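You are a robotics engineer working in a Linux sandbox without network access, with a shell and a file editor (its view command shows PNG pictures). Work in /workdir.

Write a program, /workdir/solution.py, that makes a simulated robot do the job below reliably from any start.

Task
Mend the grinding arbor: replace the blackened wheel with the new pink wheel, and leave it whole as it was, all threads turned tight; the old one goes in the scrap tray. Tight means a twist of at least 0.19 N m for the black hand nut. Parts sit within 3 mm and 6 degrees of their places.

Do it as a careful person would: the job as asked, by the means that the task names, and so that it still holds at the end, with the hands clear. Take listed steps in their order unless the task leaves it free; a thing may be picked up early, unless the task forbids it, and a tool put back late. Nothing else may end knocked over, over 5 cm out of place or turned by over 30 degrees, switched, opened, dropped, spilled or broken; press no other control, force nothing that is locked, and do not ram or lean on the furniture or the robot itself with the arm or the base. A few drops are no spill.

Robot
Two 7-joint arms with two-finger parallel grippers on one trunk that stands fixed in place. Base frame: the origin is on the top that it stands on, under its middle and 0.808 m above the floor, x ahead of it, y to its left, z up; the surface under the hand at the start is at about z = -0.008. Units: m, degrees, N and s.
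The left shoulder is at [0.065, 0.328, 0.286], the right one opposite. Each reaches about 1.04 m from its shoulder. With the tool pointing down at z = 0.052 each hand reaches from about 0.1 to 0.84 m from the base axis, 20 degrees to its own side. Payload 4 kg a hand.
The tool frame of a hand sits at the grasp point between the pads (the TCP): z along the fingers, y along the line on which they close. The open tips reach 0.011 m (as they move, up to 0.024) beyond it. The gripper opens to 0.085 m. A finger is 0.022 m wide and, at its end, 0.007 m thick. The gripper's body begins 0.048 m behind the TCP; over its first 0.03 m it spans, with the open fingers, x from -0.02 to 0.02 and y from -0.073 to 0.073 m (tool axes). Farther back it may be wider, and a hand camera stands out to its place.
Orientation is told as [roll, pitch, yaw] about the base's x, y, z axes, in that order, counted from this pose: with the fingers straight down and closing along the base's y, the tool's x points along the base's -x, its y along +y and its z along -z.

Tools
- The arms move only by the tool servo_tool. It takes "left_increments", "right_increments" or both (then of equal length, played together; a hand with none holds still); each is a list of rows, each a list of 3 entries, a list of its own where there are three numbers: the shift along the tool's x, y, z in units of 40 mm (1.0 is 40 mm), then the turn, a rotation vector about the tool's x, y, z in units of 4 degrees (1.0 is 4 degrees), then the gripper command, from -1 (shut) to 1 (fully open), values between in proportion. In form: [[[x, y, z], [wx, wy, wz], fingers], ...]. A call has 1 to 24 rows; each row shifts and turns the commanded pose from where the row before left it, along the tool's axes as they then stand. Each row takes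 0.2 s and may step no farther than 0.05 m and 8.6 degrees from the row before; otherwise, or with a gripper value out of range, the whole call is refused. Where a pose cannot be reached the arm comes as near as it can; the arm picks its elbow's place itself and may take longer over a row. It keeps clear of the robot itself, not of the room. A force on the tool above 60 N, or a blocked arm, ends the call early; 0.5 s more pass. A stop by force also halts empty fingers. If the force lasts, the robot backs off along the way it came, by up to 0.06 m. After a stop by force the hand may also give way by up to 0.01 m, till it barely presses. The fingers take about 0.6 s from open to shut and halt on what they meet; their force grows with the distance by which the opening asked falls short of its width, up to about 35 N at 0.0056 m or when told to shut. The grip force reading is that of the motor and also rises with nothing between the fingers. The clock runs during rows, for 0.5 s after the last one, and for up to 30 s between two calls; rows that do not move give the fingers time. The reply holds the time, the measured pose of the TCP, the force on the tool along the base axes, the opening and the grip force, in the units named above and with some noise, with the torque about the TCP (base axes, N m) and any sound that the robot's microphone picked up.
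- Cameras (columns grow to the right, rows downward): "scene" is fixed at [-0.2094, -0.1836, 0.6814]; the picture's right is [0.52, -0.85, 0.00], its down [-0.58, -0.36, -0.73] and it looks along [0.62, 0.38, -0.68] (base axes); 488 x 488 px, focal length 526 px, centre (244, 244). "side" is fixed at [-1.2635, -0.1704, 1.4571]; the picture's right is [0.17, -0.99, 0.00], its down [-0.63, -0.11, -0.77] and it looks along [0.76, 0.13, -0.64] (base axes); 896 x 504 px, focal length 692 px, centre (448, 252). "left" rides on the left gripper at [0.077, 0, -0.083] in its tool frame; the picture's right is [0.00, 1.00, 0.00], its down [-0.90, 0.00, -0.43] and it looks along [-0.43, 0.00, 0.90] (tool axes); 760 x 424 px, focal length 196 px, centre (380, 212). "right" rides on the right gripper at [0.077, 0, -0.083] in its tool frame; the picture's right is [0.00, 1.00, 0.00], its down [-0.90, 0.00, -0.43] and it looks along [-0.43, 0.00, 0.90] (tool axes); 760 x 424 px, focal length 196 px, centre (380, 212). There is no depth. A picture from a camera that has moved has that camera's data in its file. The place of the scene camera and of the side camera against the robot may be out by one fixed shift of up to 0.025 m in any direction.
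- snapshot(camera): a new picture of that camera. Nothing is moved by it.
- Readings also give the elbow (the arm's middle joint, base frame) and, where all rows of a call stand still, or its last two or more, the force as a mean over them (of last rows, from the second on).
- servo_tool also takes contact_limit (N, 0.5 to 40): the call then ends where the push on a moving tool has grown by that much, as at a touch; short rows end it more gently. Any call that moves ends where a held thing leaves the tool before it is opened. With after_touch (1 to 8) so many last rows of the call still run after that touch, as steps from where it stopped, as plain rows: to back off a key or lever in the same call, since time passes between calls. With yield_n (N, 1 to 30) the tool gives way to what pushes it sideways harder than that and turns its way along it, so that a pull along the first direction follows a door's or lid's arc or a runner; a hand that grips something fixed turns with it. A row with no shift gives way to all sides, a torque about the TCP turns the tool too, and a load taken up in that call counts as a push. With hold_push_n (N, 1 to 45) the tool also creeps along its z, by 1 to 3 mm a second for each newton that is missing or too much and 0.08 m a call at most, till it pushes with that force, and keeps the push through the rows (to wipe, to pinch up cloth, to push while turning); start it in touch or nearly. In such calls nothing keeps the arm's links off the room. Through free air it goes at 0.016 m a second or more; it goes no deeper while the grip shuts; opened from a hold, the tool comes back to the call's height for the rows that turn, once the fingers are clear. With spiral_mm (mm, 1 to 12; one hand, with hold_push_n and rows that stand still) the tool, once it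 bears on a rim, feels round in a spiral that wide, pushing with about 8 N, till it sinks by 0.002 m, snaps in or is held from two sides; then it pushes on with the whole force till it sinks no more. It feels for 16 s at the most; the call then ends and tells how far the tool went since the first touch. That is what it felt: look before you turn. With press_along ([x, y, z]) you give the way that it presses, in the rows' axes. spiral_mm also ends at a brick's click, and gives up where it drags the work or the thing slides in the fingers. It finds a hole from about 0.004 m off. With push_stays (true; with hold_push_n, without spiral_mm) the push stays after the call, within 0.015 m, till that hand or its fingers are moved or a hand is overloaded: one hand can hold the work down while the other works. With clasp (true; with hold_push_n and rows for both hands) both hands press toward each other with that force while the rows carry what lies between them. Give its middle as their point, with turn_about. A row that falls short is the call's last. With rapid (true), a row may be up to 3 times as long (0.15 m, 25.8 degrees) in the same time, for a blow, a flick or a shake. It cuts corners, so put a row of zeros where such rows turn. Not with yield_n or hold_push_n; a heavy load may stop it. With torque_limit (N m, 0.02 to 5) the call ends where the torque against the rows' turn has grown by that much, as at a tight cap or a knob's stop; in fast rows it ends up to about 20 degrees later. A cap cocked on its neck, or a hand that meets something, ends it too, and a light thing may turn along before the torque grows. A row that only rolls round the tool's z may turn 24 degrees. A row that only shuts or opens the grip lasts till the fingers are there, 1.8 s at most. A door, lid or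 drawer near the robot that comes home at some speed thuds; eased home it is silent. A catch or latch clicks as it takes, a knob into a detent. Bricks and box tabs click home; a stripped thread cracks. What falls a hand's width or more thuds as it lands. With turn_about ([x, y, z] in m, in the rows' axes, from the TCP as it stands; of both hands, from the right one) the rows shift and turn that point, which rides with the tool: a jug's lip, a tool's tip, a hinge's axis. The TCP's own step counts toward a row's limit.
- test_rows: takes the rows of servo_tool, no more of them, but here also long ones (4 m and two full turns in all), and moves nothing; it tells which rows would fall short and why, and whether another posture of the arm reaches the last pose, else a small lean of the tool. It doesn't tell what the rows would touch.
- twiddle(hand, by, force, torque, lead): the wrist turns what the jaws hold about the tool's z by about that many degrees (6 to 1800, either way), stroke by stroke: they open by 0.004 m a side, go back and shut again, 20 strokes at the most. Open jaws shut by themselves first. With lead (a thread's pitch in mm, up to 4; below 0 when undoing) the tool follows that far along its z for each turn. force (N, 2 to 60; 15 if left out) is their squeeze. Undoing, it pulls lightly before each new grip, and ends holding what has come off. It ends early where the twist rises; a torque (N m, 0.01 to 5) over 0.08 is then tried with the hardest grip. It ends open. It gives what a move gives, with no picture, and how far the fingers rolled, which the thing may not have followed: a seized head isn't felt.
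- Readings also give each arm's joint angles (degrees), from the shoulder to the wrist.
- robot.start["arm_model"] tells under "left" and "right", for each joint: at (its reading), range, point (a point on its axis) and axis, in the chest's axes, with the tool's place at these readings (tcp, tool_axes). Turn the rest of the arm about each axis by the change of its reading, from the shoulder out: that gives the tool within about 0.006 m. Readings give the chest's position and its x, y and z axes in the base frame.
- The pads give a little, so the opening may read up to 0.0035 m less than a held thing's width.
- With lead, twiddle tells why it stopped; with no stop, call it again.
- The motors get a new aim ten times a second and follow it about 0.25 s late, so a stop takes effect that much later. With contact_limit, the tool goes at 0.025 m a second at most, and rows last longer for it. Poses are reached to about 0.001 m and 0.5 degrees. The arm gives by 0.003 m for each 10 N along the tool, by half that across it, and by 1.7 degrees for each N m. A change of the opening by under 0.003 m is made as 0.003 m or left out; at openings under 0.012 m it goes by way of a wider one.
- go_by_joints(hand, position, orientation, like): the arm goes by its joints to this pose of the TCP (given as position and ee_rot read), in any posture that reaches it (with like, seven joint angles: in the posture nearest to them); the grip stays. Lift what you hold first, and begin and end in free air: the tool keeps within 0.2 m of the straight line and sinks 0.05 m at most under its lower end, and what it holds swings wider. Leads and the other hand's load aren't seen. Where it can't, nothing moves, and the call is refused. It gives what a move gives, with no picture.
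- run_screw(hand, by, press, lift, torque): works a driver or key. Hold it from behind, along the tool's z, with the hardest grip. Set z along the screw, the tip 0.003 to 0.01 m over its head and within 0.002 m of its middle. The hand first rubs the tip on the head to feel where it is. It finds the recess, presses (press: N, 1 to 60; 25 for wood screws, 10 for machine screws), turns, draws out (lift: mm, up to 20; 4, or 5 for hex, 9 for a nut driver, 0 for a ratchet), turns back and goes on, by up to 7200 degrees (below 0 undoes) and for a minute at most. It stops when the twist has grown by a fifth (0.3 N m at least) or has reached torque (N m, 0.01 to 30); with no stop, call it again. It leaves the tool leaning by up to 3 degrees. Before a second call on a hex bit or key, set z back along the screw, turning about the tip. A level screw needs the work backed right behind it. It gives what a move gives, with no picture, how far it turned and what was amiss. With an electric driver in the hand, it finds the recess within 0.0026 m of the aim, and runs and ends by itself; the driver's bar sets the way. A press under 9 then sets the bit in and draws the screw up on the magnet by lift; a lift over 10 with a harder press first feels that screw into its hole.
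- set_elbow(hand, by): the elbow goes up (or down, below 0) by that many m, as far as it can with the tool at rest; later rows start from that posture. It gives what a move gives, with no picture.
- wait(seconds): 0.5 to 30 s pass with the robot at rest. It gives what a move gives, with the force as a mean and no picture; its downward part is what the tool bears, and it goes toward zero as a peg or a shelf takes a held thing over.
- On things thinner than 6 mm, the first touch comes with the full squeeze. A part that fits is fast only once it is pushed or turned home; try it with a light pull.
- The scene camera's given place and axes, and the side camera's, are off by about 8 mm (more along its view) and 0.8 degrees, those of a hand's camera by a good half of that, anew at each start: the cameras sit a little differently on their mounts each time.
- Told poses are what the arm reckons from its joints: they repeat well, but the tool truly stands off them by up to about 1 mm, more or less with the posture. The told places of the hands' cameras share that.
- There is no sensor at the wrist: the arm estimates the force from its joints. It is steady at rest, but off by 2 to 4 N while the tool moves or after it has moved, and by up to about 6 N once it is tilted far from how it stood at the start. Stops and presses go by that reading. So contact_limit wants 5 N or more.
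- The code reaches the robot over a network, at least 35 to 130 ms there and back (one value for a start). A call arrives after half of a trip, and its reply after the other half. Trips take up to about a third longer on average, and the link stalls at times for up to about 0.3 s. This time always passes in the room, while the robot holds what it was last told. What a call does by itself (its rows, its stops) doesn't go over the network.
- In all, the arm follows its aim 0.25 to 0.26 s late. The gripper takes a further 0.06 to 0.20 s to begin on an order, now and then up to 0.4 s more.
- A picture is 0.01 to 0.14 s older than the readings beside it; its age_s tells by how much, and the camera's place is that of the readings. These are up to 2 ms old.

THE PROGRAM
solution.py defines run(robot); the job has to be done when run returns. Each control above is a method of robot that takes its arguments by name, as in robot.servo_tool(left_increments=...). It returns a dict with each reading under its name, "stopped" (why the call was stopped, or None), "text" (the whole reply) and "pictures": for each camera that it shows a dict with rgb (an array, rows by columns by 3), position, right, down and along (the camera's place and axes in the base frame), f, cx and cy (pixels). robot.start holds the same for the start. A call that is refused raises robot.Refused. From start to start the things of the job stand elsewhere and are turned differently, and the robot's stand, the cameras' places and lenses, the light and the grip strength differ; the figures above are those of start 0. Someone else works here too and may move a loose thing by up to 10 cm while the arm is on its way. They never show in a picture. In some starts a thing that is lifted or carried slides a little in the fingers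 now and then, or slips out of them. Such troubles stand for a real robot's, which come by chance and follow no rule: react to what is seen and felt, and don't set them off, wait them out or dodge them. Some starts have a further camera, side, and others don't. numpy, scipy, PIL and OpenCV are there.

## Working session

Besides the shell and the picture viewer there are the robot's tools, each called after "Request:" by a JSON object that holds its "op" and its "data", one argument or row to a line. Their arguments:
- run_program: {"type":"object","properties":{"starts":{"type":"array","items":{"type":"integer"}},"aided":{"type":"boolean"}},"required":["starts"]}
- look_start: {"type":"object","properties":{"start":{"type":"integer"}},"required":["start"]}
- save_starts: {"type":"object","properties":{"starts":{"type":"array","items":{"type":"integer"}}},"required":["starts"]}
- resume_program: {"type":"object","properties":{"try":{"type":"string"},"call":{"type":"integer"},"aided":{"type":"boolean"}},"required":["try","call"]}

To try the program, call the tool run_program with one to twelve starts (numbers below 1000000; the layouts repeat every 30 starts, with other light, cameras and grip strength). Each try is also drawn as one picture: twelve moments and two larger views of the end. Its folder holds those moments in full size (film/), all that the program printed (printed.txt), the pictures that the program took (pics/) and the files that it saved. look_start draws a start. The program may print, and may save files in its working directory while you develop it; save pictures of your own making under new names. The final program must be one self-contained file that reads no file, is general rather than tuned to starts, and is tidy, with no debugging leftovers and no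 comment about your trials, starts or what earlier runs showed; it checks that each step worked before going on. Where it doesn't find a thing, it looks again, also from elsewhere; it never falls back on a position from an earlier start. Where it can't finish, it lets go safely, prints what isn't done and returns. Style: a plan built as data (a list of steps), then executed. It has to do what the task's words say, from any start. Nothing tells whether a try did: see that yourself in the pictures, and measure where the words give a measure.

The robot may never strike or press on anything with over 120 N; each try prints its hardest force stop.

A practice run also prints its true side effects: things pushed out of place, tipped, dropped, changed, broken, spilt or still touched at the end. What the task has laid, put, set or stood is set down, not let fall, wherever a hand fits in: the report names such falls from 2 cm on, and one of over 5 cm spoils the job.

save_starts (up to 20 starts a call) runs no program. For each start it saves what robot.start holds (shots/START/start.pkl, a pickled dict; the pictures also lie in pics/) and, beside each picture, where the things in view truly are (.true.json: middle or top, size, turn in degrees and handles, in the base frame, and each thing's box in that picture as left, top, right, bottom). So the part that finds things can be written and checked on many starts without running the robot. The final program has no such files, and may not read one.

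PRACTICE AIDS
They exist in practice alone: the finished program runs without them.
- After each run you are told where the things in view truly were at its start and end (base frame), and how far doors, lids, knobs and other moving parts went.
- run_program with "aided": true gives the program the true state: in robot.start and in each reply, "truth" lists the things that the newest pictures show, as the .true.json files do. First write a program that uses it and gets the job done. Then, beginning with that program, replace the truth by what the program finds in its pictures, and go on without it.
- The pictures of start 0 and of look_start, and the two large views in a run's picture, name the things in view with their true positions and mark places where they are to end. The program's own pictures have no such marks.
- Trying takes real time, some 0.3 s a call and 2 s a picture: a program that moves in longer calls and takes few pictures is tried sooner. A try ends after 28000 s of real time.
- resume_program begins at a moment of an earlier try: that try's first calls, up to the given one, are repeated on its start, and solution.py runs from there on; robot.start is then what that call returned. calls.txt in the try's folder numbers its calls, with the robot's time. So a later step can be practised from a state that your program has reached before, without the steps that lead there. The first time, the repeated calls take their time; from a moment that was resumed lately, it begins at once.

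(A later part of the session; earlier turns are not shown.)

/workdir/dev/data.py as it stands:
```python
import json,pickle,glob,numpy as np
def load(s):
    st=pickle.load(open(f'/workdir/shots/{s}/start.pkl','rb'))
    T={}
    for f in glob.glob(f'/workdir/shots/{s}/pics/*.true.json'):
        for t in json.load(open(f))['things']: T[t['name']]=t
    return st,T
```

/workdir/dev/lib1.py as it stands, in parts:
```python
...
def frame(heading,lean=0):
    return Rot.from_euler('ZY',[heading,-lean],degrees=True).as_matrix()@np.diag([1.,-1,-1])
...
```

View /tmp/a.png

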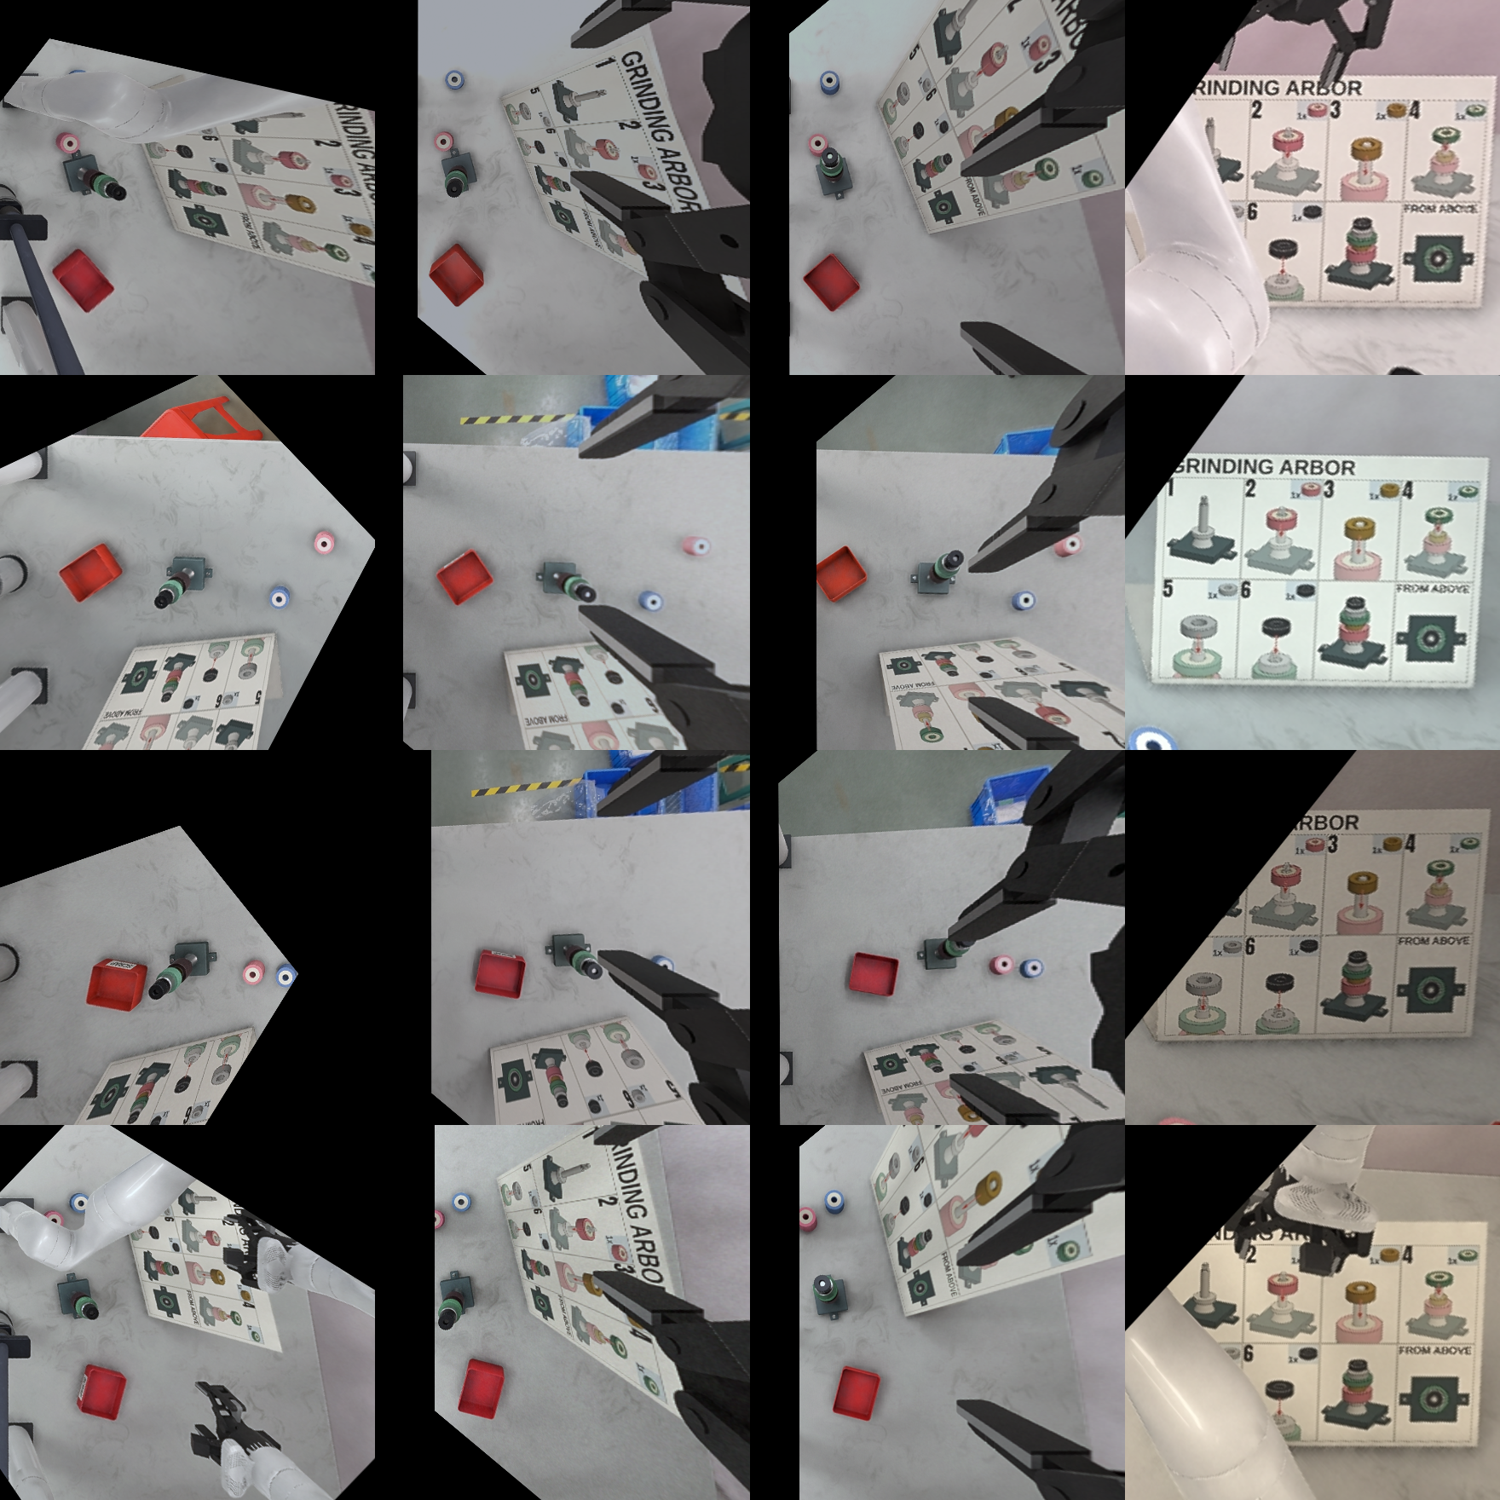

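```bash
cd /workdir; mkdir -p src; cat > src/00_head.py <<'E'
"""Mend the grinding arbor: swap the blackened wheel for the pink one.

The stack is taken off the spindle from the top down and laid out on the table,
the blackened wheel goes into the scrap tray, and the stack is built up again on
the pink wheel.  PLAN, at the end of the file, lists the steps; Job carries them out.

Lengths are in m and angles in degrees; places are in the robot's base frame.
"""

from collections import namedtuple
from itertools import product

import cv2
import numpy as np
from scipy import ndimage
from scipy.optimize import least_squares
from scipy.spatial.transform import Rotation

# ---------------------------------------------------------------------------
# The things of the job
# ---------------------------------------------------------------------------

# Every part is a ring.  "seat" is the height of its underside over the table
# when it sits on the spindle.  Colours are relative to the table's; "label" is
# the colour of a wheel's paper label.
Part = namedtuple("Part", "name radius bore height seat colour label")

CREAM = (1.25, 1.2, 1.13)
NUT = Part("black hand nut", 0.0177, 0.007, 0.016, 0.1005, (0.28, 0.28, 0.31), None)
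FLANGE = Part("steel flange", 0.021, 0.009, 0.012, 0.088, (1.05, 1.03, 1.08), None)
GREEN = Part("thin green wheel", 0.028, 0.0095, 0.012, 0.076, (0.58, 0.93, 0.76), CREAM)
SPACER = Part("brass spacer", 0.018, 0.009, 0.014, 0.062, (1.05, 0.76, 0.25), None)
WORN = Part("blackened wheel", 0.028, 0.0095, 0.020, 0.042, (0.5, 0.38, 0.42), (0.6, 0.55, 0.5))
PINK = Part("pink wheel", 0.028, 0.0095, 0.020, 0.042, (1.28, 0.78, 0.88), CREAM)
BLUE = Part("coarse blue wheel", 0.028, 0.0095, 0.016, None, (0.58, 0.8, 1.2), CREAM)

LABEL_RADIUS = 0.020
SPINDLE_TOP = 0.113
THREAD_PITCH = 0.00175
THREAD_LENGTH = 0.0105
PLATE_HALF = 0.045          # the arbor's square foot
PLATE_REACH = 0.070         # the same with its lugs
PLATE_HEIGHT = 0.012
PLATE_COLOUR = (0.5, 0.58, 0.62)
TRAY_SIZE = np.array([0.13, 0.11, 0.03])
TRAY_FLOOR = 0.004

UP = np.array([0.0, 0.0, 1.0])

# A part in space: its middle and the direction of its axis.
Ring = namedtuple("Ring", "part centre axis", defaults=[UP])


class Failure(Exception):
    """A step cannot be done."""


class Slipped(Exception):
    """The part is no longer properly in the fingers."""


def unit(vector):
    return vector / np.linalg.norm(vector, axis=-1, keepdims=True)


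def wrap(angle):
    return (angle + 180.0) % 360.0 - 180.0


def bearing(vector):
    return np.degrees(np.arctan2(vector[1], vector[0]))


def toward(angle):
    return np.array([np.cos(np.radians(angle)), np.sin(np.radians(angle)), 0.0])


def at_height(place, z):
    return np.array([place[0], place[1], z])


def apart(a, b):
    """Distance as seen from above."""
    return np.linalg.norm(np.asarray(a)[..., :2] - np.asarray(b)[..., :2], axis=-1)


def level_grid(centre, reach, step, z):
    """Points of a level square around centre; the first index runs along x."""
    offsets = np.arange(-reach, reach + step / 2, step)
    x, y = np.meshgrid(centre[0] + offsets, centre[1] + offsets, indexing="ij")
    return np.stack([x, y, np.full_like(x, z)], axis=-1)


def stacked(parts, foot):
    """The rings of parts that sit on the spindle whose foot is given."""
    return [Ring(part, foot + UP * (part.seat + part.height / 2)) for part in parts]


E
cat > src/10_vision.py <<'E'
# ---------------------------------------------------------------------------
# Pictures
# ---------------------------------------------------------------------------

def shades(rgb):
    """Brightness and two colour differences, weighted for comparing patches."""
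    red, green, blue = np.moveaxis(np.asarray(rgb, np.float32), -1, 0)
    return np.stack([(red + green + blue) / 3, 1.3 * (red - green),
                     1.3 * (blue - (red + green) / 2)], axis=-1)


class View:
    """A picture with its camera's place, in colours relative to the table's.

    mount corrects the camera's place: a shift and a rotation vector (radians),
    both in the camera's axes.
    """

    def __init__(self, picture, mount=np.zeros(6)):
        self.told_eye = np.asarray(picture["position"], float)
        self.told_axes = np.column_stack([picture[k] for k in ("right", "down", "along")])
        self.focal = picture["f"]
        self.middle = np.array([picture["cx"], picture["cy"]]) - 0.5
        self.rgb = np.asarray(picture["rgb"], np.float32)
        self.size = np.array(self.rgb.shape[1::-1])
        self.remount(mount)
        self.rgb = self.rgb / self._table_colour()
        self.shades = shades(self.rgb)

    def remount(self, mount):
        self.eye = self.told_eye + self.told_axes @ mount[:3]
        self.axes = self.told_axes @ Rotation.from_rotvec(mount[3:]).as_matrix()

    def _table_colour(self):
        """The usual colour of the brighter half of the table near the camera's aim."""
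        aim = self.ground(self.middle - [0, 0.15 * self.size[1]], 0.0)
        if self.eye[2] > 0.58:
            aim = np.array([0.4, 0.0, 0.0])
        reach = min(0.25, self.eye[2])
        points = level_grid(aim, reach, reach / 25, 0.0).reshape(-1, 3)
        colours = self.sample(self.rgb, points[self.shows(points)])
        if len(colours) < 50:
            colours = self.rgb[::8, ::8].reshape(-1, 3)
        light = colours.sum(axis=1)
        usual = (light >= np.percentile(light, 40)) & (light <= np.percentile(light, 80))
        return np.maximum(np.median(colours[usual], axis=0), 1.0)

    def project(self, points):
        local = (np.asarray(points) - self.eye) @ self.axes
        return local[..., :2] / np.maximum(local[..., 2:], 1e-3) * self.focal + self.middle

    def shows(self, points, margin=1):
        pixels = self.project(points)
        return np.all((pixels >= margin) & (pixels <= self.size - 1 - margin), axis=-1)

    def rays(self, pixels):
        flat = (np.asarray(pixels) - self.middle) / self.focal
        return np.concatenate([flat, np.ones_like(flat[..., :1])], axis=-1) @ self.axes.T

    def ground(self, pixels, z):
        """Where the rays of these pixels meet the level z."""
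        rays = self.rays(pixels)
        return self.eye + rays * (z - self.eye[2]) / np.minimum(rays[..., 2:], -1e-3)

    def scale(self, point):
        """Pixels per metre at this point."""
        return self.focal / max((point - self.eye) @ self.axes[:, 2], 0.02)

    def sample(self, image, points):
        return read_pixels(image, self.project(points))


def read_pixels(image, pixels):
    """Interpolated values of an image at (column, row) places."""
    where = [pixels[..., 1], pixels[..., 0]]
    if image.ndim == 2:
        return ndimage.map_coordinates(image, where, order=1, mode="nearest")
    return np.stack([read_pixels(image[..., k], pixels) for k in range(image.shape[2])], axis=-1)


# ---------------------------------------------------------------------------
# Finding rings: paint what they should look like, and match that
# ---------------------------------------------------------------------------

MISS, THROUGH, BORE, SIDE, FACE, LABEL = range(6)


def cast(ring, eye, rays):
    """What each ray from eye meets of a ring."""
    part, origin = ring.part, eye - ring.centre
    axis = ring.axis if origin @ ring.axis > 0 else -ring.axis
    fall = np.minimum(rays @ axis, -1e-6)[..., None]

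    def crossing(level):
        return origin + rays * (level - origin @ axis) / fall - level * axis

    upper, lower = crossing(part.height / 2), crossing(-part.height / 2)
    way = lower - upper
    share = np.clip(-np.sum(upper * way, -1) / (np.sum(way * way, -1) + 1e-12), 0, 1)
    nearest = np.linalg.norm(upper + share[..., None] * way, axis=-1)
    enters, leaves = np.linalg.norm(upper, axis=-1), np.linalg.norm(lower, axis=-1)
    return np.select(
        [(enters < part.bore) & (leaves < part.bore), enters < part.bore,
         (enters < LABEL_RADIUS) & (part.label is not None), enters < part.radius,
         nearest < part.radius],
        [THROUGH, BORE, LABEL, FACE, SIDE], MISS)


def paint(view, rings, pixels):
    """The expected shades of these pixels; rings are listed from the lowest up."""
    rays = view.rays(pixels)
    image = np.full(rays.shape, 0.92, np.float32)
    for ring in rings:
        colour = np.array(ring.part.colour)
        palette = np.array([colour, [0.25] * 3, 0.45 * colour, 0.8 * colour, colour,
                            ring.part.label or colour])
        met = cast(ring, view.eye, rays)
        image[met != MISS] = palette[met[met != MISS]]
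    return cv2.GaussianBlur(shades(image), (0, 0), 0.9)


def match(view, rings, slack):
    """How well the picture shows these rings within slack of their place.

    Returns the likeness (1 at best) and the level shift that gives it.
    """
    top = rings[-1].centre
    turn = np.linspace(0, 360, 12, endpoint=False)
    around = np.array([toward(angle) for angle in turn])
    hull = np.concatenate([
        ring.centre + around * (ring.part.radius + 0.008) + side * UP * half_height(ring)
        for ring in rings for side in (-1, 1)])
    corners = view.project(hull)
    low = np.maximum(np.floor(corners.min(axis=0)), 0).astype(int)
    high = np.minimum(np.ceil(corners.max(axis=0)) + 1, view.size).astype(int)
    if not view.shows(top) or np.any(high - low < 6) or np.any(high - low > 260):
        return 0.0, np.zeros(3)
    pixels = np.stack(np.meshgrid(np.arange(low[0], high[0]), np.arange(low[1], high[1])), -1)
    pattern = paint(view, rings, pixels)
    play = int(np.ceil(slack * view.scale(top)))
    first, last = np.maximum(low - play, 0), np.minimum(high + play, view.size)
    window = view.shades[first[1]:last[1], first[0]:last[0]]
    _, likeness, _, (x, y) = cv2.minMaxLoc(cv2.matchTemplate(window, pattern, cv2.TM_CCOEFF_NORMED))
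    seen = window[y:y + pattern.shape[0], x:x + pattern.shape[1]]
    contrast = np.sqrt(seen.var(axis=(0, 1)).sum() / (pattern.var(axis=(0, 1)).sum() + 1e-9))
    shift = view.ground(view.project(top) + first + (x, y) - low, top[2]) - top
    return likeness * min(1.0, contrast / 0.5, 2.5 / (contrast + 1e-9)), shift


def half_height(ring):
    """How far a ring reaches above and below its middle."""
    upright = abs(ring.axis[2])
    return ring.part.height / 2 * upright + ring.part.radius * np.sqrt(max(0.0, 1 - upright ** 2))


def colour_spots(view, part, centre, reach, z, count):
    """Places at the level z where the picture has a blob of the part's colour."""
    step = 0.003
    grid = level_grid(centre, reach, step, z)
    seen = view.sample(view.shades, grid)
    colour, size = (((0.3,) * 3, part.bore) if part is FLANGE else (part.colour, part.radius))
    alike = np.exp(-np.sum(((seen - shades(colour)) / [0.4, 0.25, 0.25]) ** 2, axis=-1))
    alike *= view.shows(grid)
    blob = (ndimage.gaussian_filter(alike, 0.75 * size / step)
            - ndimage.gaussian_filter(alike, 1.6 * size / step))
    peaks = (blob == ndimage.maximum_filter(blob, 9)) & (blob > 0.003)
    return grid[peaks][np.argsort(-blob[peaks])[:count]]


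def sightings(views, part, build, z, centre, reach, count=6):
    """Likely places of a thing as (likeness in each view, place), the best first.

    part gives the colour to look for, at the level z; build(place) gives the
    rings that the thing consists of.
    """
    groups = []
    for number, view in enumerate(views):
        for spot in colour_spots(view, part, centre, reach, z, count):
            spot = spot + match(view, build(spot), 0.025)[1]
            likeness, shift = match(view, build(spot), 0.004)
            if likeness < 0.5:
                continue
            place = spot + shift
            group = next((g for g in groups if apart(g[0][2], place) < 0.03), None)
            if group is None:
                groups.append([(number, likeness, place, view.scale(place))])
            elif all(entry[0] != number for entry in group):
                group.append((number, likeness, place, view.scale(place)))
    found = []
    for group in groups:
        numbers, likeness, places, _ = zip(*group)
        weights = [1 / np.sum((views[n].eye - p) ** 2) ** 2 for n, p in zip(numbers, places)]
        found.append((np.array(likeness), np.average(places, axis=0, weights=weights)))
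    return sorted(found, key=lambda entry: -np.sum((entry[0] - 0.5) ** 2))


E
cat > dev/t_coarse.py <<'E'
import sys,time; sys.path.insert(0,'/workdir/dev')
from data import *
for f in ['00_head','10_vision']: exec(open(f'/workdir/src/{f}.py').read())
np.set_printoptions(suppress=True,linewidth=200,precision=2)
PLATE=Part('plate',0.051,0,0.012,0,PLATE_COLOUR,None)
for s in range(0,40):
    st,T=load(s); V=[View(p) for p in st['pictures'].values()]; t=time.time()
    out=[]
    for name,part,build,z in [('black hand nut',GREEN,lambda p: stacked([PLATE,WORN,GREEN,FLANGE,NUT],at_height(p,-0.005)),0.08),('pink wheel',PINK,lambda p:[Ring(PINK,p)],0.005),('coarse blue wheel',BLUE,lambda p:[Ring(BLUE,p)],0.003)]:
        f=sightings(V,part,build,z,(0.52,0.05),0.6)
        e=apart(f[0][1],T[name]['centre'])*1000 if name in T else -1
        out.append(f'{e:3.0f} {(f[0][0]*100).astype(int)} {(f[1][0]*100).astype(int) if len(f)>1 else ""}')
    print(s,' | '.join(out))
print(time.time()-t)
E
python3 dev/t_coarse.py
```

```text
0   2 [78 69 84 78]  |   3 [89 88 90 89] [51] |   6 [83 81 86 80] 
1   4 [74 67 71 75]  |   1 [87 79 50 86]  |  -1 [87 66 82] 
2   3 [53 73 69 82]  |   9 [91 80 90]  |  -1 [88 70 86] 
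3   4 [80 73 78 77]  |   5 [93 84 86]  |  -1 [89 81] 
4   2 [80 67 79 74]  |   2 [84 74 77]  |   1 [71 75 64] 
5  24 [59 83] [67 72] |  23 [87 89] [76] |  -1 [90 86] [70]
6   6 [77 69 85 59]  |   8 [89 80 91 91] [53] |   7 [77 72 84 87] 
7   9 [79 80] [83 75] |   7 [88 78] [82 75] |   2 [70 82 66] 
8   5 [77 77 73 79]  |   3 [89 53 64 89]  |  -1 [86 73 83] 
9   2 [77 73 78 76]  |  11 [85 88]  |  -1 [86 73 81] 
10  12 [76 69 74 79]  |  21 [90 75 89] [62] |  -1 [86 86] [68]
11   6 [80 81 81] [73] |   6 [92 88 79] [88] |   9 [89 82] 
12  11 [65 66] [71] |  12 [89 75] [68] |  -1 [78 67] 
13   8 [71 86 82] [79] |  11 [83 88 82] [90] |   8 [89 89] 
14   2 [78 73 78 75]  |   3 [91 64 51 87]  |  -1 [87 71 78] 
15   4 [85 74 64 80]  |   5 [91 74 84 87]  |  -1 [89 77 82] Traceback (most recent call last):
  File "/workdir/dev/t_coarse.py", line 11, in <module>
    e=apart(f[0][1],T[name]['centre'])*1000 if name in T else -1
            ~^^^
IndexError: list index out of range
```

```bash
cd /workdir; python3 - <<'E'
s=open('src/10_vision.py').read()
s=s.replace("apart(g[0][2], place) < 0.03)","apart(g[0][2], place) < 0.052)")
s=s.replace("(number, likeness, place, view.scale(place))","(number, likeness, place)").replace("numbers, likeness, places, _ = zip","numbers, likeness, places = zip")
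open('src/10_vision.py','w').write(s)
s=open('dev/t_coarse.py').read()
s=s.replace("        e=apart","        if not f: out.append('NONE'); continue\n        e=apart").replace("range(0,40)","range(16,40)")
open('dev/t_coarse.py','w').write(s)
E
python3 dev/t_coarse.py
cat > /tmp/o.py <<'E'
import sys; sys.path.insert(0,'/workdir/dev')
from data import *
for f in ['00_head','10_vision']: exec(open(f'/workdir/src/{f}.py').read())
from PIL import Image
D=[]
for s in range(40):
    st,T=load(s)
    if 'leaflet' in T:
        for c in ('left','right'): D.append((View(st['pictures'][c]),T['leaflet']))
def stack(tilt,off,step):
    out=[]
    for v,L in D:
        u=toward(L['yaw']); n=toward(L['yaw']+90)
        A,B=np.meshgrid(np.arange(-0.24,0.24,step),np.arange(0.35,-0.03,-step))
        up=n*np.cos(np.radians(tilt))+UP*np.sin(np.radians(tilt))
        foot=at_height(L['centre'],L['foot_top_z'][0])-n*off
        X=foot+A[...,None]*u+B[...,None]*up
        if unit(v.eye-foot-0.15*up)@np.cross(u,up)<0.45: continue
        im=v.sample(v.rgb,X); px=v.project(X)
        im[~v.shows(X)|(px[...,1]>238)]=np.nan
        out.append(im)
    return np.array(out)
import warnings; warnings.simplefilter('ignore')
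best=[]
for tilt in (54,56,58,60,62):
    for off in (0.088,0.092,0.096,0.1):
        S=stack(tilt,off,0.005)[:,8:-6,6:-6].mean(-1); S/=np.nanpercentile(S,70,axis=(1,2))[:,None,None]
        best.append((np.nanmean(abs(S-np.nanmedian(S,0))),tilt,off))
print(sorted(best)[:4]); _,tilt,off=min(best)
M=np.nanmedian(stack(tilt,off,0.001),0); np.save('/tmp/leaf.npy',M)
Image.fromarray(np.clip(np.nan_to_num(M)*170,0,255).astype(np.uint8)).resize((960,760)).save('/tmp/a.png')
E
python3 /tmp/o.py
```

```text
16   3 [79 81 75 73]  |   2 [92 91 86 63] [61] | NONE
17   5 [71 80 75 81]  |   3 [81 82 91]  |  -1 [74 80] [83]
18   3 [67 73 81 71]  |   4 [81 87 82 51]  |   3 [80 78 81] 
19   4 [81 58 83 77] [50] |  51 [77]  |   6 [71 79 83] [66]
20   2 [71 65 82 75]  |  37 [66]  |   2 [71 78 84 77] 
21   4 [73 81 78 74] [51] |   6 [82 82 83]  |   9 [81 83] 
22   8 [77 66 72 75]  |   8 [66 79 83]  |   7 [66 75 69] 
23   2 [79 68 74 83]  |   6 [83 74 81 87]  |  -1 [85 76 84] 
24   2 [80 70 72 82]  |   6 [92 81 94]  |   2 [87 72 84] 
25   6 [76 73 74 69]  |   6 [89 64 72 86] [60] |  -1 [63 67 82] 
26   6 [69 62 82 66] [52] |   7 [70 68 85 65]  |   7 [75 70 87 68] 
27   4 [54 82 76 76]  |  15 [90] [80] | NONE
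28   4 [75 70 80 75]  |   4 [78 85 83]  |   7 [78 81] [70 81]
29   3 [78 84 79 73]  |   2 [86 82 73 81]  |   2 [84 81] 
30   1 [82 69 83 84]  |   1 [80 69 85 92]  |   2 [73 68 81 69] [57]
31   7 [76 62 64 81]  |  10 [88 77 90]  |  -1 [86 66 88] 
32   2 [71 78 69 56]  |   6 [92 83 89]  |  -1 [87 69 81] 
33   3 [80 72 75 76]  |   4 [91 72 75]  |  -1 [88 67 72] 
34   8 [78 63 77 67] [55] |  10 [71 80 59] [61] |   8 [83 84 73] 
35   5 [78 70 72 60]  |   4 [89 75 59 78]  |  12 [86 66 80] 
36   9 [73 67 70 72]  |   9 [92 82 90 57] [53] |   8 [87 75 88 77] 
37   1 [69 74 78 73] [50] |   2 [78 81 89 86] [52] |   1 [70 67 81 82] 
38   3 [81 73 81]  |   6 [91 66 88]  |  -1 [85 60 82] 
39   5 [76 71 61 79]  |   7 [89 74 90]  |  -1 [87 61 85] 
0.9653210639953613
[(np.float32(0.08129557), 60, 0.096), (np.float32(0.08191148), 58, 0.1), (np.float32(0.08240472), 62, 0.096), (np.float32(0.08281191), 60, 0.1)]
```

View /tmp/a.png

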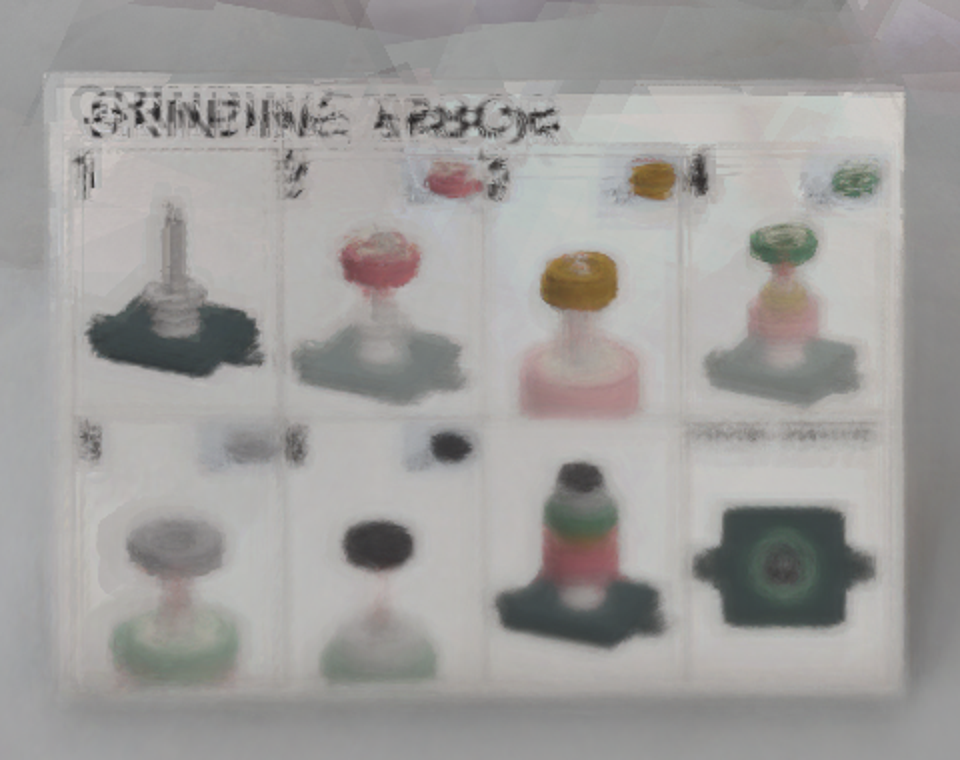

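```bash
cd /workdir; cat > src/20_fit.py <<'E'
# ---------------------------------------------------------------------------
# Measuring rings: fit their outlines to the edges in the pictures
# ---------------------------------------------------------------------------

def outline(view, rings):
    """Visible points on the rings' edges, and the way outward at each in the picture."""
    points, normals = [], []
    for number, (part, centre, axis) in enumerate(rings):
        across = unit(np.cross(axis, view.axes[:, 1]))
        turn = np.linspace(0, 2 * np.pi, 64, endpoint=False)[:, None]
        out = across * np.cos(turn) + np.cross(axis, across) * np.sin(turn)
        face = axis * part.height / 2 * np.sign((view.eye - centre) @ axis)
        near = out @ (view.eye - centre) > part.radius
        edges = [centre + out * part.radius + np.where(near[:, None], -face, face)]
        if part.label is not None:
            edges.append(centre + face + out * LABEL_RADIUS)
        elif part is FLANGE and len(rings) == 1:
            edges.append(centre + face + out * part.bore)
        for edge in edges:
            along = unit(view.project(edge + 1e-4 * np.cross(axis, out)) - view.project(edge))
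            visible = view.shows(edge, 5)
            for upper in rings[number + 1:]:
                wider = upper._replace(part=upper.part._replace(radius=upper.part.radius + 0.0015))
                visible &= cast(wider, view.eye, edge - view.eye) == MISS
            points.append(edge[visible])
            normals.append(np.column_stack([along[:, 1], -along[:, 0]])[visible])
    return np.concatenate(points), np.concatenate(normals)


def find_edges(view, points, normals, search):
    """The strongest edge within search pixels of each point: its pixel and a weight."""
    steps = np.arange(-search - 0.5, search + 0.51, 0.25)
    start = view.project(points)
    line = start[:, None] + steps[None, :, None] * normals[:, None]
    half = 0.75 * normals[:, None]
    slope = np.linalg.norm(read_pixels(view.shades, line + half)
                           - read_pixels(view.shades, line - half), axis=-1)
    slope = ndimage.gaussian_filter1d(slope, 1.0, axis=1, mode="nearest")
    before, here, after = slope[:, :-2], slope[:, 1:-1], slope[:, 2:]
    merit = here * (here >= before) * (here > after) * np.exp(-0.5 * (steps[1:-1] / search) ** 2)
    best = (np.arange(len(points)), merit.argmax(axis=1))
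    bend = np.minimum(before[best] - 2 * here[best] + after[best], -1e-9)
    offset = steps[1:-1][best[1]] + np.clip(0.125 * (before[best] - after[best]) / bend, -0.25, 0.25)
    weight = np.clip((here[best] - 0.03) / 0.09, 0, 1) * (merit[best] > 0)
    return start + offset[:, None] * normals, weight


def fit_outline(views, rings, moved, spread, search=3.0):
    """Fit unknowns that move the rings, or the cameras, to the edges in the views.

    moved(unknowns) returns the rotation and the shift to apply to the rings;
    spread is how large each unknown is expected to be.  Returns the unknowns and
    the share of the outline that then lies on an edge.
    """
    unknowns = np.zeros(len(spread))
    for reach in (search, search, 2.0, 1.5):
        turn, shift = moved(unknowns)
        placed = [Ring(r.part, turn @ r.centre + shift, turn @ r.axis) for r in rings]
        edges = []
        for view in views:
            points, normals = outline(view, placed)
            edges.append((view, (points - shift) @ turn, normals,
                          *find_edges(view, points, normals, reach)))
        weights = np.concatenate([entry[4] for entry in edges])

        def misses(values):
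            turn, shift = moved(values)
            return np.concatenate([
                np.sum((view.project(points @ turn.T + shift) - pixels) * normals, axis=1)
                for view, points, normals, pixels, _ in edges])

        def cost(values):
            miss = misses(values)
            eased = np.sign(miss) * np.sqrt(np.log1p((miss / 0.6) ** 2))
            return np.concatenate([eased * weights, values / spread])

        unknowns = least_squares(cost, unknowns, x_scale=spread, max_nfev=12).x
    on_edge = (np.abs(misses(unknowns)) < 0.7) & (weights > 0.1)
    return unknowns, on_edge.sum() / max(len(on_edge), 1)


def measure(views, rings, spread=(0.005, 0.005, 0.001), search=3.0):
    """By how much the rings stand off their supposed place, and the fit's quality."""
    return fit_outline(views, rings, lambda shift: (np.eye(3), shift), np.array(spread), search)


def calibrate(views, rings):
    """Find a hand camera's true mount from views of the same rings from all round.

    The rings' height must be right.  Returns the mount, the rings' level shift
    and the fit's quality.
    """
    spread = np.array([0.004] * 3 + [0.008] * 3 + [0.02] * 2)
    top = rings[-1].centre
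    pixels = [view.project(top + match(view, rings, 0.015)[1]) for view in views]

    def moved(values):
        for view in views:
            view.remount(values[:6])
        return np.eye(3), np.append(values[6:], 0.0)

    def rough_cost(values):
        place = top + moved(values)[1]
        return np.concatenate([view.project(place) - seen for view, seen in zip(views, pixels)]
                              + [values / spread])

    rough = least_squares(rough_cost, np.zeros(8), x_scale=spread, loss="soft_l1").x
    fine, quality = fit_outline(views, rings, lambda values: moved(rough + values), spread, 2.5)
    return (rough + fine)[:6], moved(rough + fine)[1], quality


# ---------------------------------------------------------------------------
# Finding the tray, the leaflet and bare table
# ---------------------------------------------------------------------------

# The leaflet leans back from its foot line.  Its dark figures, by which it is
# recognised, are given as (across, up, width, height, darkness).
LEAFLET_WIDTH, LEAFLET_LENGTH, LEAFLET_DEPTH, LEAFLET_SLOPE = 0.42, 0.305, 0.193, 60.0
LEAFLET_FIGURES = [
    (-0.079, 0.291, 0.237, 0.022, 0.4), (-0.152, 0.181, 0.080, 0.030, 0.7),
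    (-0.050, 0.220, 0.038, 0.026, 0.35), (-0.049, 0.168, 0.080, 0.030, 0.25),
    (0.050, 0.210, 0.038, 0.028, 0.6), (0.050, 0.158, 0.060, 0.030, 0.2),
    (0.152, 0.228, 0.032, 0.020, 0.5), (0.152, 0.166, 0.075, 0.030, 0.25),
    (-0.153, 0.076, 0.046, 0.027, 0.3), (-0.050, 0.078, 0.034, 0.024, 0.8),
    (0.050, 0.089, 0.034, 0.060, 0.55), (0.051, 0.045, 0.080, 0.030, 0.7),
    (0.152, 0.067, 0.062, 0.060, 0.7), (-0.015, 0.127, 0.020, 0.014, 0.8)]

# A thing on the table: a point at table level and the direction of its length.
Placement = namedtuple("Placement", "place yaw")


def past_gripper(pixels):
    """Which pixels of a hand camera cannot show its own gripper."""
    below = pixels[..., 1] - 222
    return (below < 0) | (np.abs(pixels[..., 0] - 380) > 85 + 1.6 * below)


def is_hand_view(view):
    return view.focal < 300


def find_leaflet(views, near, table):
    """The middle of the leaflet's foot line, or None; it faces the place near."""
    step = 0.01
    across, up = np.arange(-0.7, 0.701, step), np.arange(0.01, 0.301, step)
    u, v = np.meshgrid(np.arange(-0.2, 0.201, step), up)
    pattern = sum(dark * np.clip((wide / 2 - abs(u - x)) / step + 0.5, 0, 1)
                  * np.clip((high / 2 - abs(v - y)) / step + 0.5, 0, 1)
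                  for x, y, wide, high, dark in LEAFLET_FIGURES)
    pattern = ndimage.gaussian_filter(pattern, 0.7).astype(np.float32)
    inks = []
    for view in views:
        light = view.shades[..., 0]
        paper = cv2.morphologyEx(light, cv2.MORPH_CLOSE, np.ones((55, 55), np.uint8))
        ink = 1 - light / np.maximum(paper, 0.2)
        if is_hand_view(view):
            ink[~past_gripper(np.moveaxis(np.indices(ink.shape)[::-1], 0, -1))] = 0.15
        inks.append(cv2.GaussianBlur(ink, (0, 0), 3.0))
    gaps, slope = np.arange(0.04, 0.5, 0.0125), np.radians(LEAFLET_SLOPE)
    best, found = 0.3, None
    for yaw in range(0, 360, 5):
        side, back = toward(yaw), toward(yaw + 90)
        points = (at_height(near, table) + gaps[:, None, None, None] * back
                  + up[:, None, None] * (back * np.cos(slope) + UP * np.sin(slope))
                  + across[:, None] * side).reshape(-1, len(across), 3)
        merit = 0
        for view, ink in zip(views, inks):
            strips = cv2.remap(ink, view.project(points).astype(np.float32), None,
                               cv2.INTER_LINEAR, borderValue=0.15)
            likeness = cv2.matchTemplate(strips, pattern, cv2.TM_CCOEFF_NORMED)[::len(up)]
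            merit = merit + np.clip(likeness, 0, 0.99) ** 3 * (likeness < 0.99)
        gap, column = np.unravel_index(np.argmax(merit), merit.shape)
        if merit[gap, column] > best:
            best = merit[gap, column]
            offset = gaps[gap] * back + across[column + pattern.shape[1] // 2] * side
            found = Placement(at_height(near, table) + offset, yaw)
    return found


def tray_corners(tray):
    """Points that span the tray, with its corners cut."""
    length, width = toward(tray.yaw), toward(tray.yaw + 90)
    return np.array([tray.place + a * (TRAY_SIZE[0] / 2 - cut) * length
                     + b * (TRAY_SIZE[1] / 2 - 0.005 + cut) * width + z * UP
                     for a, b, cut, z in product((-1, 1), (-1, 1), (0, 0.005), (0, TRAY_SIZE[2]))])


def find_tray(view, table):
    """The red tray in one view as (share of its outline that was seen, placement)."""
    red, green, blue = np.moveaxis(cv2.GaussianBlur(view.rgb, (0, 0), 0.7), -1, 0)
    mask = (red > 1.75 * np.maximum(green, blue)) & (red > 0.25)
    best = (0.0, None)
    for contour in cv2.findContours(mask.astype(np.uint8), cv2.RETR_EXTERNAL, cv2.CHAIN_APPROX_NONE)[0]:
        pixels = contour[::max(1, len(contour) // 70), 0].astype(float)
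        flat = view.ground(pixels, table + TRAY_SIZE[2] / 2)[:, :2].astype(np.float32)
        middle, sides, angle = cv2.minAreaRect(flat * 1000)
        if not (50 < min(sides) and 100 < max(sides) < 230):
            continue

        def shape(values):
            corners = view.project(tray_corners(Placement(at_height(values, table), values[2])))
            return corners[cv2.convexHull(corners.astype(np.float32), returnPoints=False)[:, 0]]

        def misses(values):
            corners = shape(values)
            along = unit(np.roll(corners, -1, axis=0) - corners)
            outward = np.column_stack([along[:, 1], -along[:, 0]])
            beyond = np.sum((pixels[:, None] - corners) * outward, axis=-1).max(axis=1)
            return beyond / view.scale(at_height(values, table))

        for yaw in (angle, angle + 90):
            fit = least_squares(misses, [middle[0] / 1000, middle[1] / 1000, yaw],
                                x_scale=[0.01, 0.01, 10], loss="cauchy", f_scale=0.004)
            seen = cv2.arcLength(pixels.astype(np.float32), True) * np.mean(np.exp(-(fit.fun / 0.005) ** 2))
            share = seen / max(cv2.arcLength(shape(fit.x).astype(np.float32), True),
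                               cv2.arcLength(pixels.astype(np.float32), True))
            if share > best[0]:
                best = (share, Placement(at_height(fit.x, table), fit.x[2]))
    return best


def bare_table(view, grid):
    """Which points of a level grid a hand camera shows as plain table."""
    smooth = cv2.GaussianBlur(view.shades, (0, 0), 1.2)
    light = np.maximum(smooth[..., 0], 0.05)
    steep = np.linalg.norm(np.gradient(np.log(light)), axis=0)
    plain = (np.linalg.norm(smooth[..., 1:], axis=-1) < 0.14 * light) & (light > 0.5) & (steep < 0.045)
    pixels = view.project(grid)
    return (read_pixels(plain.astype(np.float32), pixels) > 0.9) & view.shows(grid, 3) & past_gripper(pixels)


E
cat > dev/t_leaf.py <<'E'
import sys,time; sys.path.insert(0,'/workdir/dev')
from data import *
for f in ['00_head','10_vision','20_fit']: exec(open(f'/workdir/src/{f}.py').read())
np.set_printoptions(suppress=True,linewidth=200,precision=2)
for s in range(0,30):
    st,T=load(s); V=[View(p) for p in st['pictures'].values()]; t=time.time()
    L=find_leaflet(V[:3],T['black hand nut']['centre'],-0.005); o='none' if L is None else 'found'
    if 'leaflet' in T and L:
        l=T['leaflet']; o=f"{apart(L.place,np.array(l['centre'])-0.096*toward(l['yaw']+90))*1000:3.0f} {wrap(L.yaw-l['yaw']):3.0f}"
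    t1=time.time()
    for v in V:
        q,P=find_tray(v,-0.005)
        o+=f" | {q:.2f} {apart(P.place,T['scrap']['top'])*1000:4.0f} {wrap(2*(P.yaw-T['scrap']['yaw']))/2:3.0f}" if P else ' | -'
    print(s,o)
print(t1-t,time.time()-t1)
E
python3 dev/t_leaf.py
cat > dev/t_cal.py <<'E'
import sys,time,pickle; sys.path.insert(0,'/workdir/dev')
for f in ['00_head','10_vision','20_fit']: exec(open(f'/workdir/src/{f}.py').read())
np.set_printoptions(suppress=True,linewidth=200,precision=2)
for r in ['006_start0','010_start1','010_start2','010_start12']:
    D=[pickle.load(open(f'/workdir/runs/{r}/cal{i}.pkl','rb')) for i in range(6)]
    c=np.array([t['centre'] for t in D[1]['truth'] if 'green' in t['name']][0])-[0,0,0.082]
    V=[View(d['pic']) for d in D]; t=time.time()
    m,sh,q=calibrate(V,stacked([GREEN,FLANGE,NUT],c+[0.004,-0.003,0])); c2=c+sh+[0.004,-0.003,0]
    print(r,m[:3]*1000,np.degrees(m[3:]),(c2-c)*1000,round(q,2),round(time.time()-t,1))
    print('   ',*[measure([v],stacked([GREEN,FLANGE,NUT],c2),(0.005,0.005,1e-5))[0][:2]*1000 for v in V])
    print('   z',np.array([measure([v],stacked([GREEN,FLANGE,NUT],c2),(0.005,0.005,0.005))[0][2]*1000 for v in V]))
E
python3 dev/t_cal.py
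```

```text
0   7   2 | 0.85    9   0 | 0.67    6  -0 | 0.39   26  88 | 0.51   11  -6
1  10   0 | 0.63   19   1 | 0.32    5  -1 | 0.69    2  -0 | 0.60   40 -89
2   4  -1 | 0.59   13   2 | 0.85    6  -0 | 0.69    3  -0 | 0.61   36   0
3   3   0 | 0.64   12   1 | 0.50    8  -1 | 0.45   17 -89 | 0.72    7  -2
4   9  -2 | 0.67    6  -0 | 0.86    9  -0 | 0.45   13  90 | 0.64   15  -2
5  12  -1 | 0.69   38   3 | 0.75    7   0 | 0.57   11   0 | 0.59   17   3
6   9  -2 | 0.52   13   2 | 0.68    6   0 | 0.41    7  -0 | 0.55    6   3
7  12   1 | 0.82   43   0 | 0.58    6  -2 | - | 0.80   10  -2
8   2  -2 | 0.74    7  -0 | 0.59    2   0 | 0.74    6  -0 | 0.72   19   1
9   3   1 | 0.86   20   1 | 0.61    4  -1 | 0.72    5  -0 | 0.67   31   3
10   7  -2 | 0.91   31   1 | 0.44    7  -1 | 0.64    5   1 | 0.73   20   2
11  47   0 | 0.91   33  -2 | 0.55   10  -1 | - | 0.73   15  -0
12   2   2 | 0.75   39   0 | 0.55    5   0 | 0.66    5   1 | 0.86   29   0
13   6  -1 | 0.78   18   0 | 0.57   18  90 | 0.41   15   2 | 0.84   26   1
14  17  -2 | 0.61   18   4 | 0.52    1  -2 | 0.62    5   0 | 0.65   23 -90
15 found | 0.60   17   2 | 0.75    3  -1 | 0.83    3  -0 | 0.67   21   2
16   6   1 | 0.49    6   4 | 0.42   16   1 | 0.54    9  -1 | 0.92   17  -1
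17  28  -1 | 0.76   22  -0 | 0.47   18  89 | 0.44    3  -0 | 0.82   30  -1
18   8   1 | 0.81    7   1 | 0.43   57 -18 | - | 0.49   56   6
19   3   1 | 0.52   16  -0 | 0.90    2   0 | 0.51   13 -89 | 0.95   25   1
20   8  -2 | 0.48   18  -1 | 0.38   18 -90 | 0.56   17   1 | 0.44  338  80
21  15  -2 | 0.90   17  -1 | 0.44   17 -89 | 0.53   14 -89 | 0.73   10  -2
22  11  -2 | 0.73   21   1 | 0.91   10   0 | 0.34   34  27 | 0.34   69 -22
23   9  -1 | 0.95   43   1 | 0.57    6  -0 | 0.58    4   0 | 0.51   28   3
24   3   0 | 0.57   29   1 | 0.40   56 -60 | 0.72    5   0 | 0.56    9  -0
25   7   1 | 0.76   21   1 | 0.58    1   0 | 0.70    3  -0 | 0.55   20   0
26  11   0 | 0.70   14   1 | 0.47    1  -1 | 0.49   18  -4 | 0.62   11   1
27  33  -4 | 0.64   30   2 | 0.53   12 -89 | 0.60    9  -0 | 0.90   18  -1
28   2   0 | 0.52   36  -2 | 0.80    7   0 | 0.77    1  -0 | 0.77    5  -1
29   9   1 | 0.66    8   0 | 0.62   29 -88 | 0.53   16 -89 | 0.69   11  -0
1.3212580680847168 0.10321426391601562
006_start0 [ -5.82   2.23 -10.06] [-0.02  0.08  0.19] [-0.57  0.28  0.  ] 0.6 0.2
    [0.27 0.21] [ 0.36 -0.1 ] [-0.36 -0.05] [-0.05 -0.14] [-0.13  0.13] [0.12 0.89]
   z [-0.52  0.14 -0.16 -0.27 -0.28  0.02]
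010_start1 [ 1.58  1.44 -0.06] [-0.14 -0.2  -0.11] [0.5  1.05 0.  ] 0.68 0.1
    [-0.08 -0.09] [ 0.01 -0.09] [-0.04  0.17] [-0.   -0.15] [0.01 0.14] [ 0.06 -0.07]
   z [-1.87  0.05 -0.09  0.12 -0.04 -0.45]
010_start2 [ 1.82 -0.96  2.27] [ 0.39 -0.35 -0.27] [-0.7  -0.01  0.  ] 0.68 0.1
    [-0.01  0.2 ] [ 0.04 -0.02] [-0.03  0.09] [ 0.17 -0.19] [-0.08 -0.03] [-0.1   0.06]
   z [-1.28  0.13  0.06 -0.08  0.05 -0.29]
010_start12 [-1.79 -1.03 -1.74] [0.24 0.11 0.  ] [0.57 0.25 0.  ] 0.69 0.1
    [-0.09  0.06] [-0.05 -0.04] [0.1  0.04] [-0.09 -0.11] [0.09 0.12] [-0.19 -0.1 ]
   z [-1.49 -0.02  0.02  0.13  0.25 -0.34]
```

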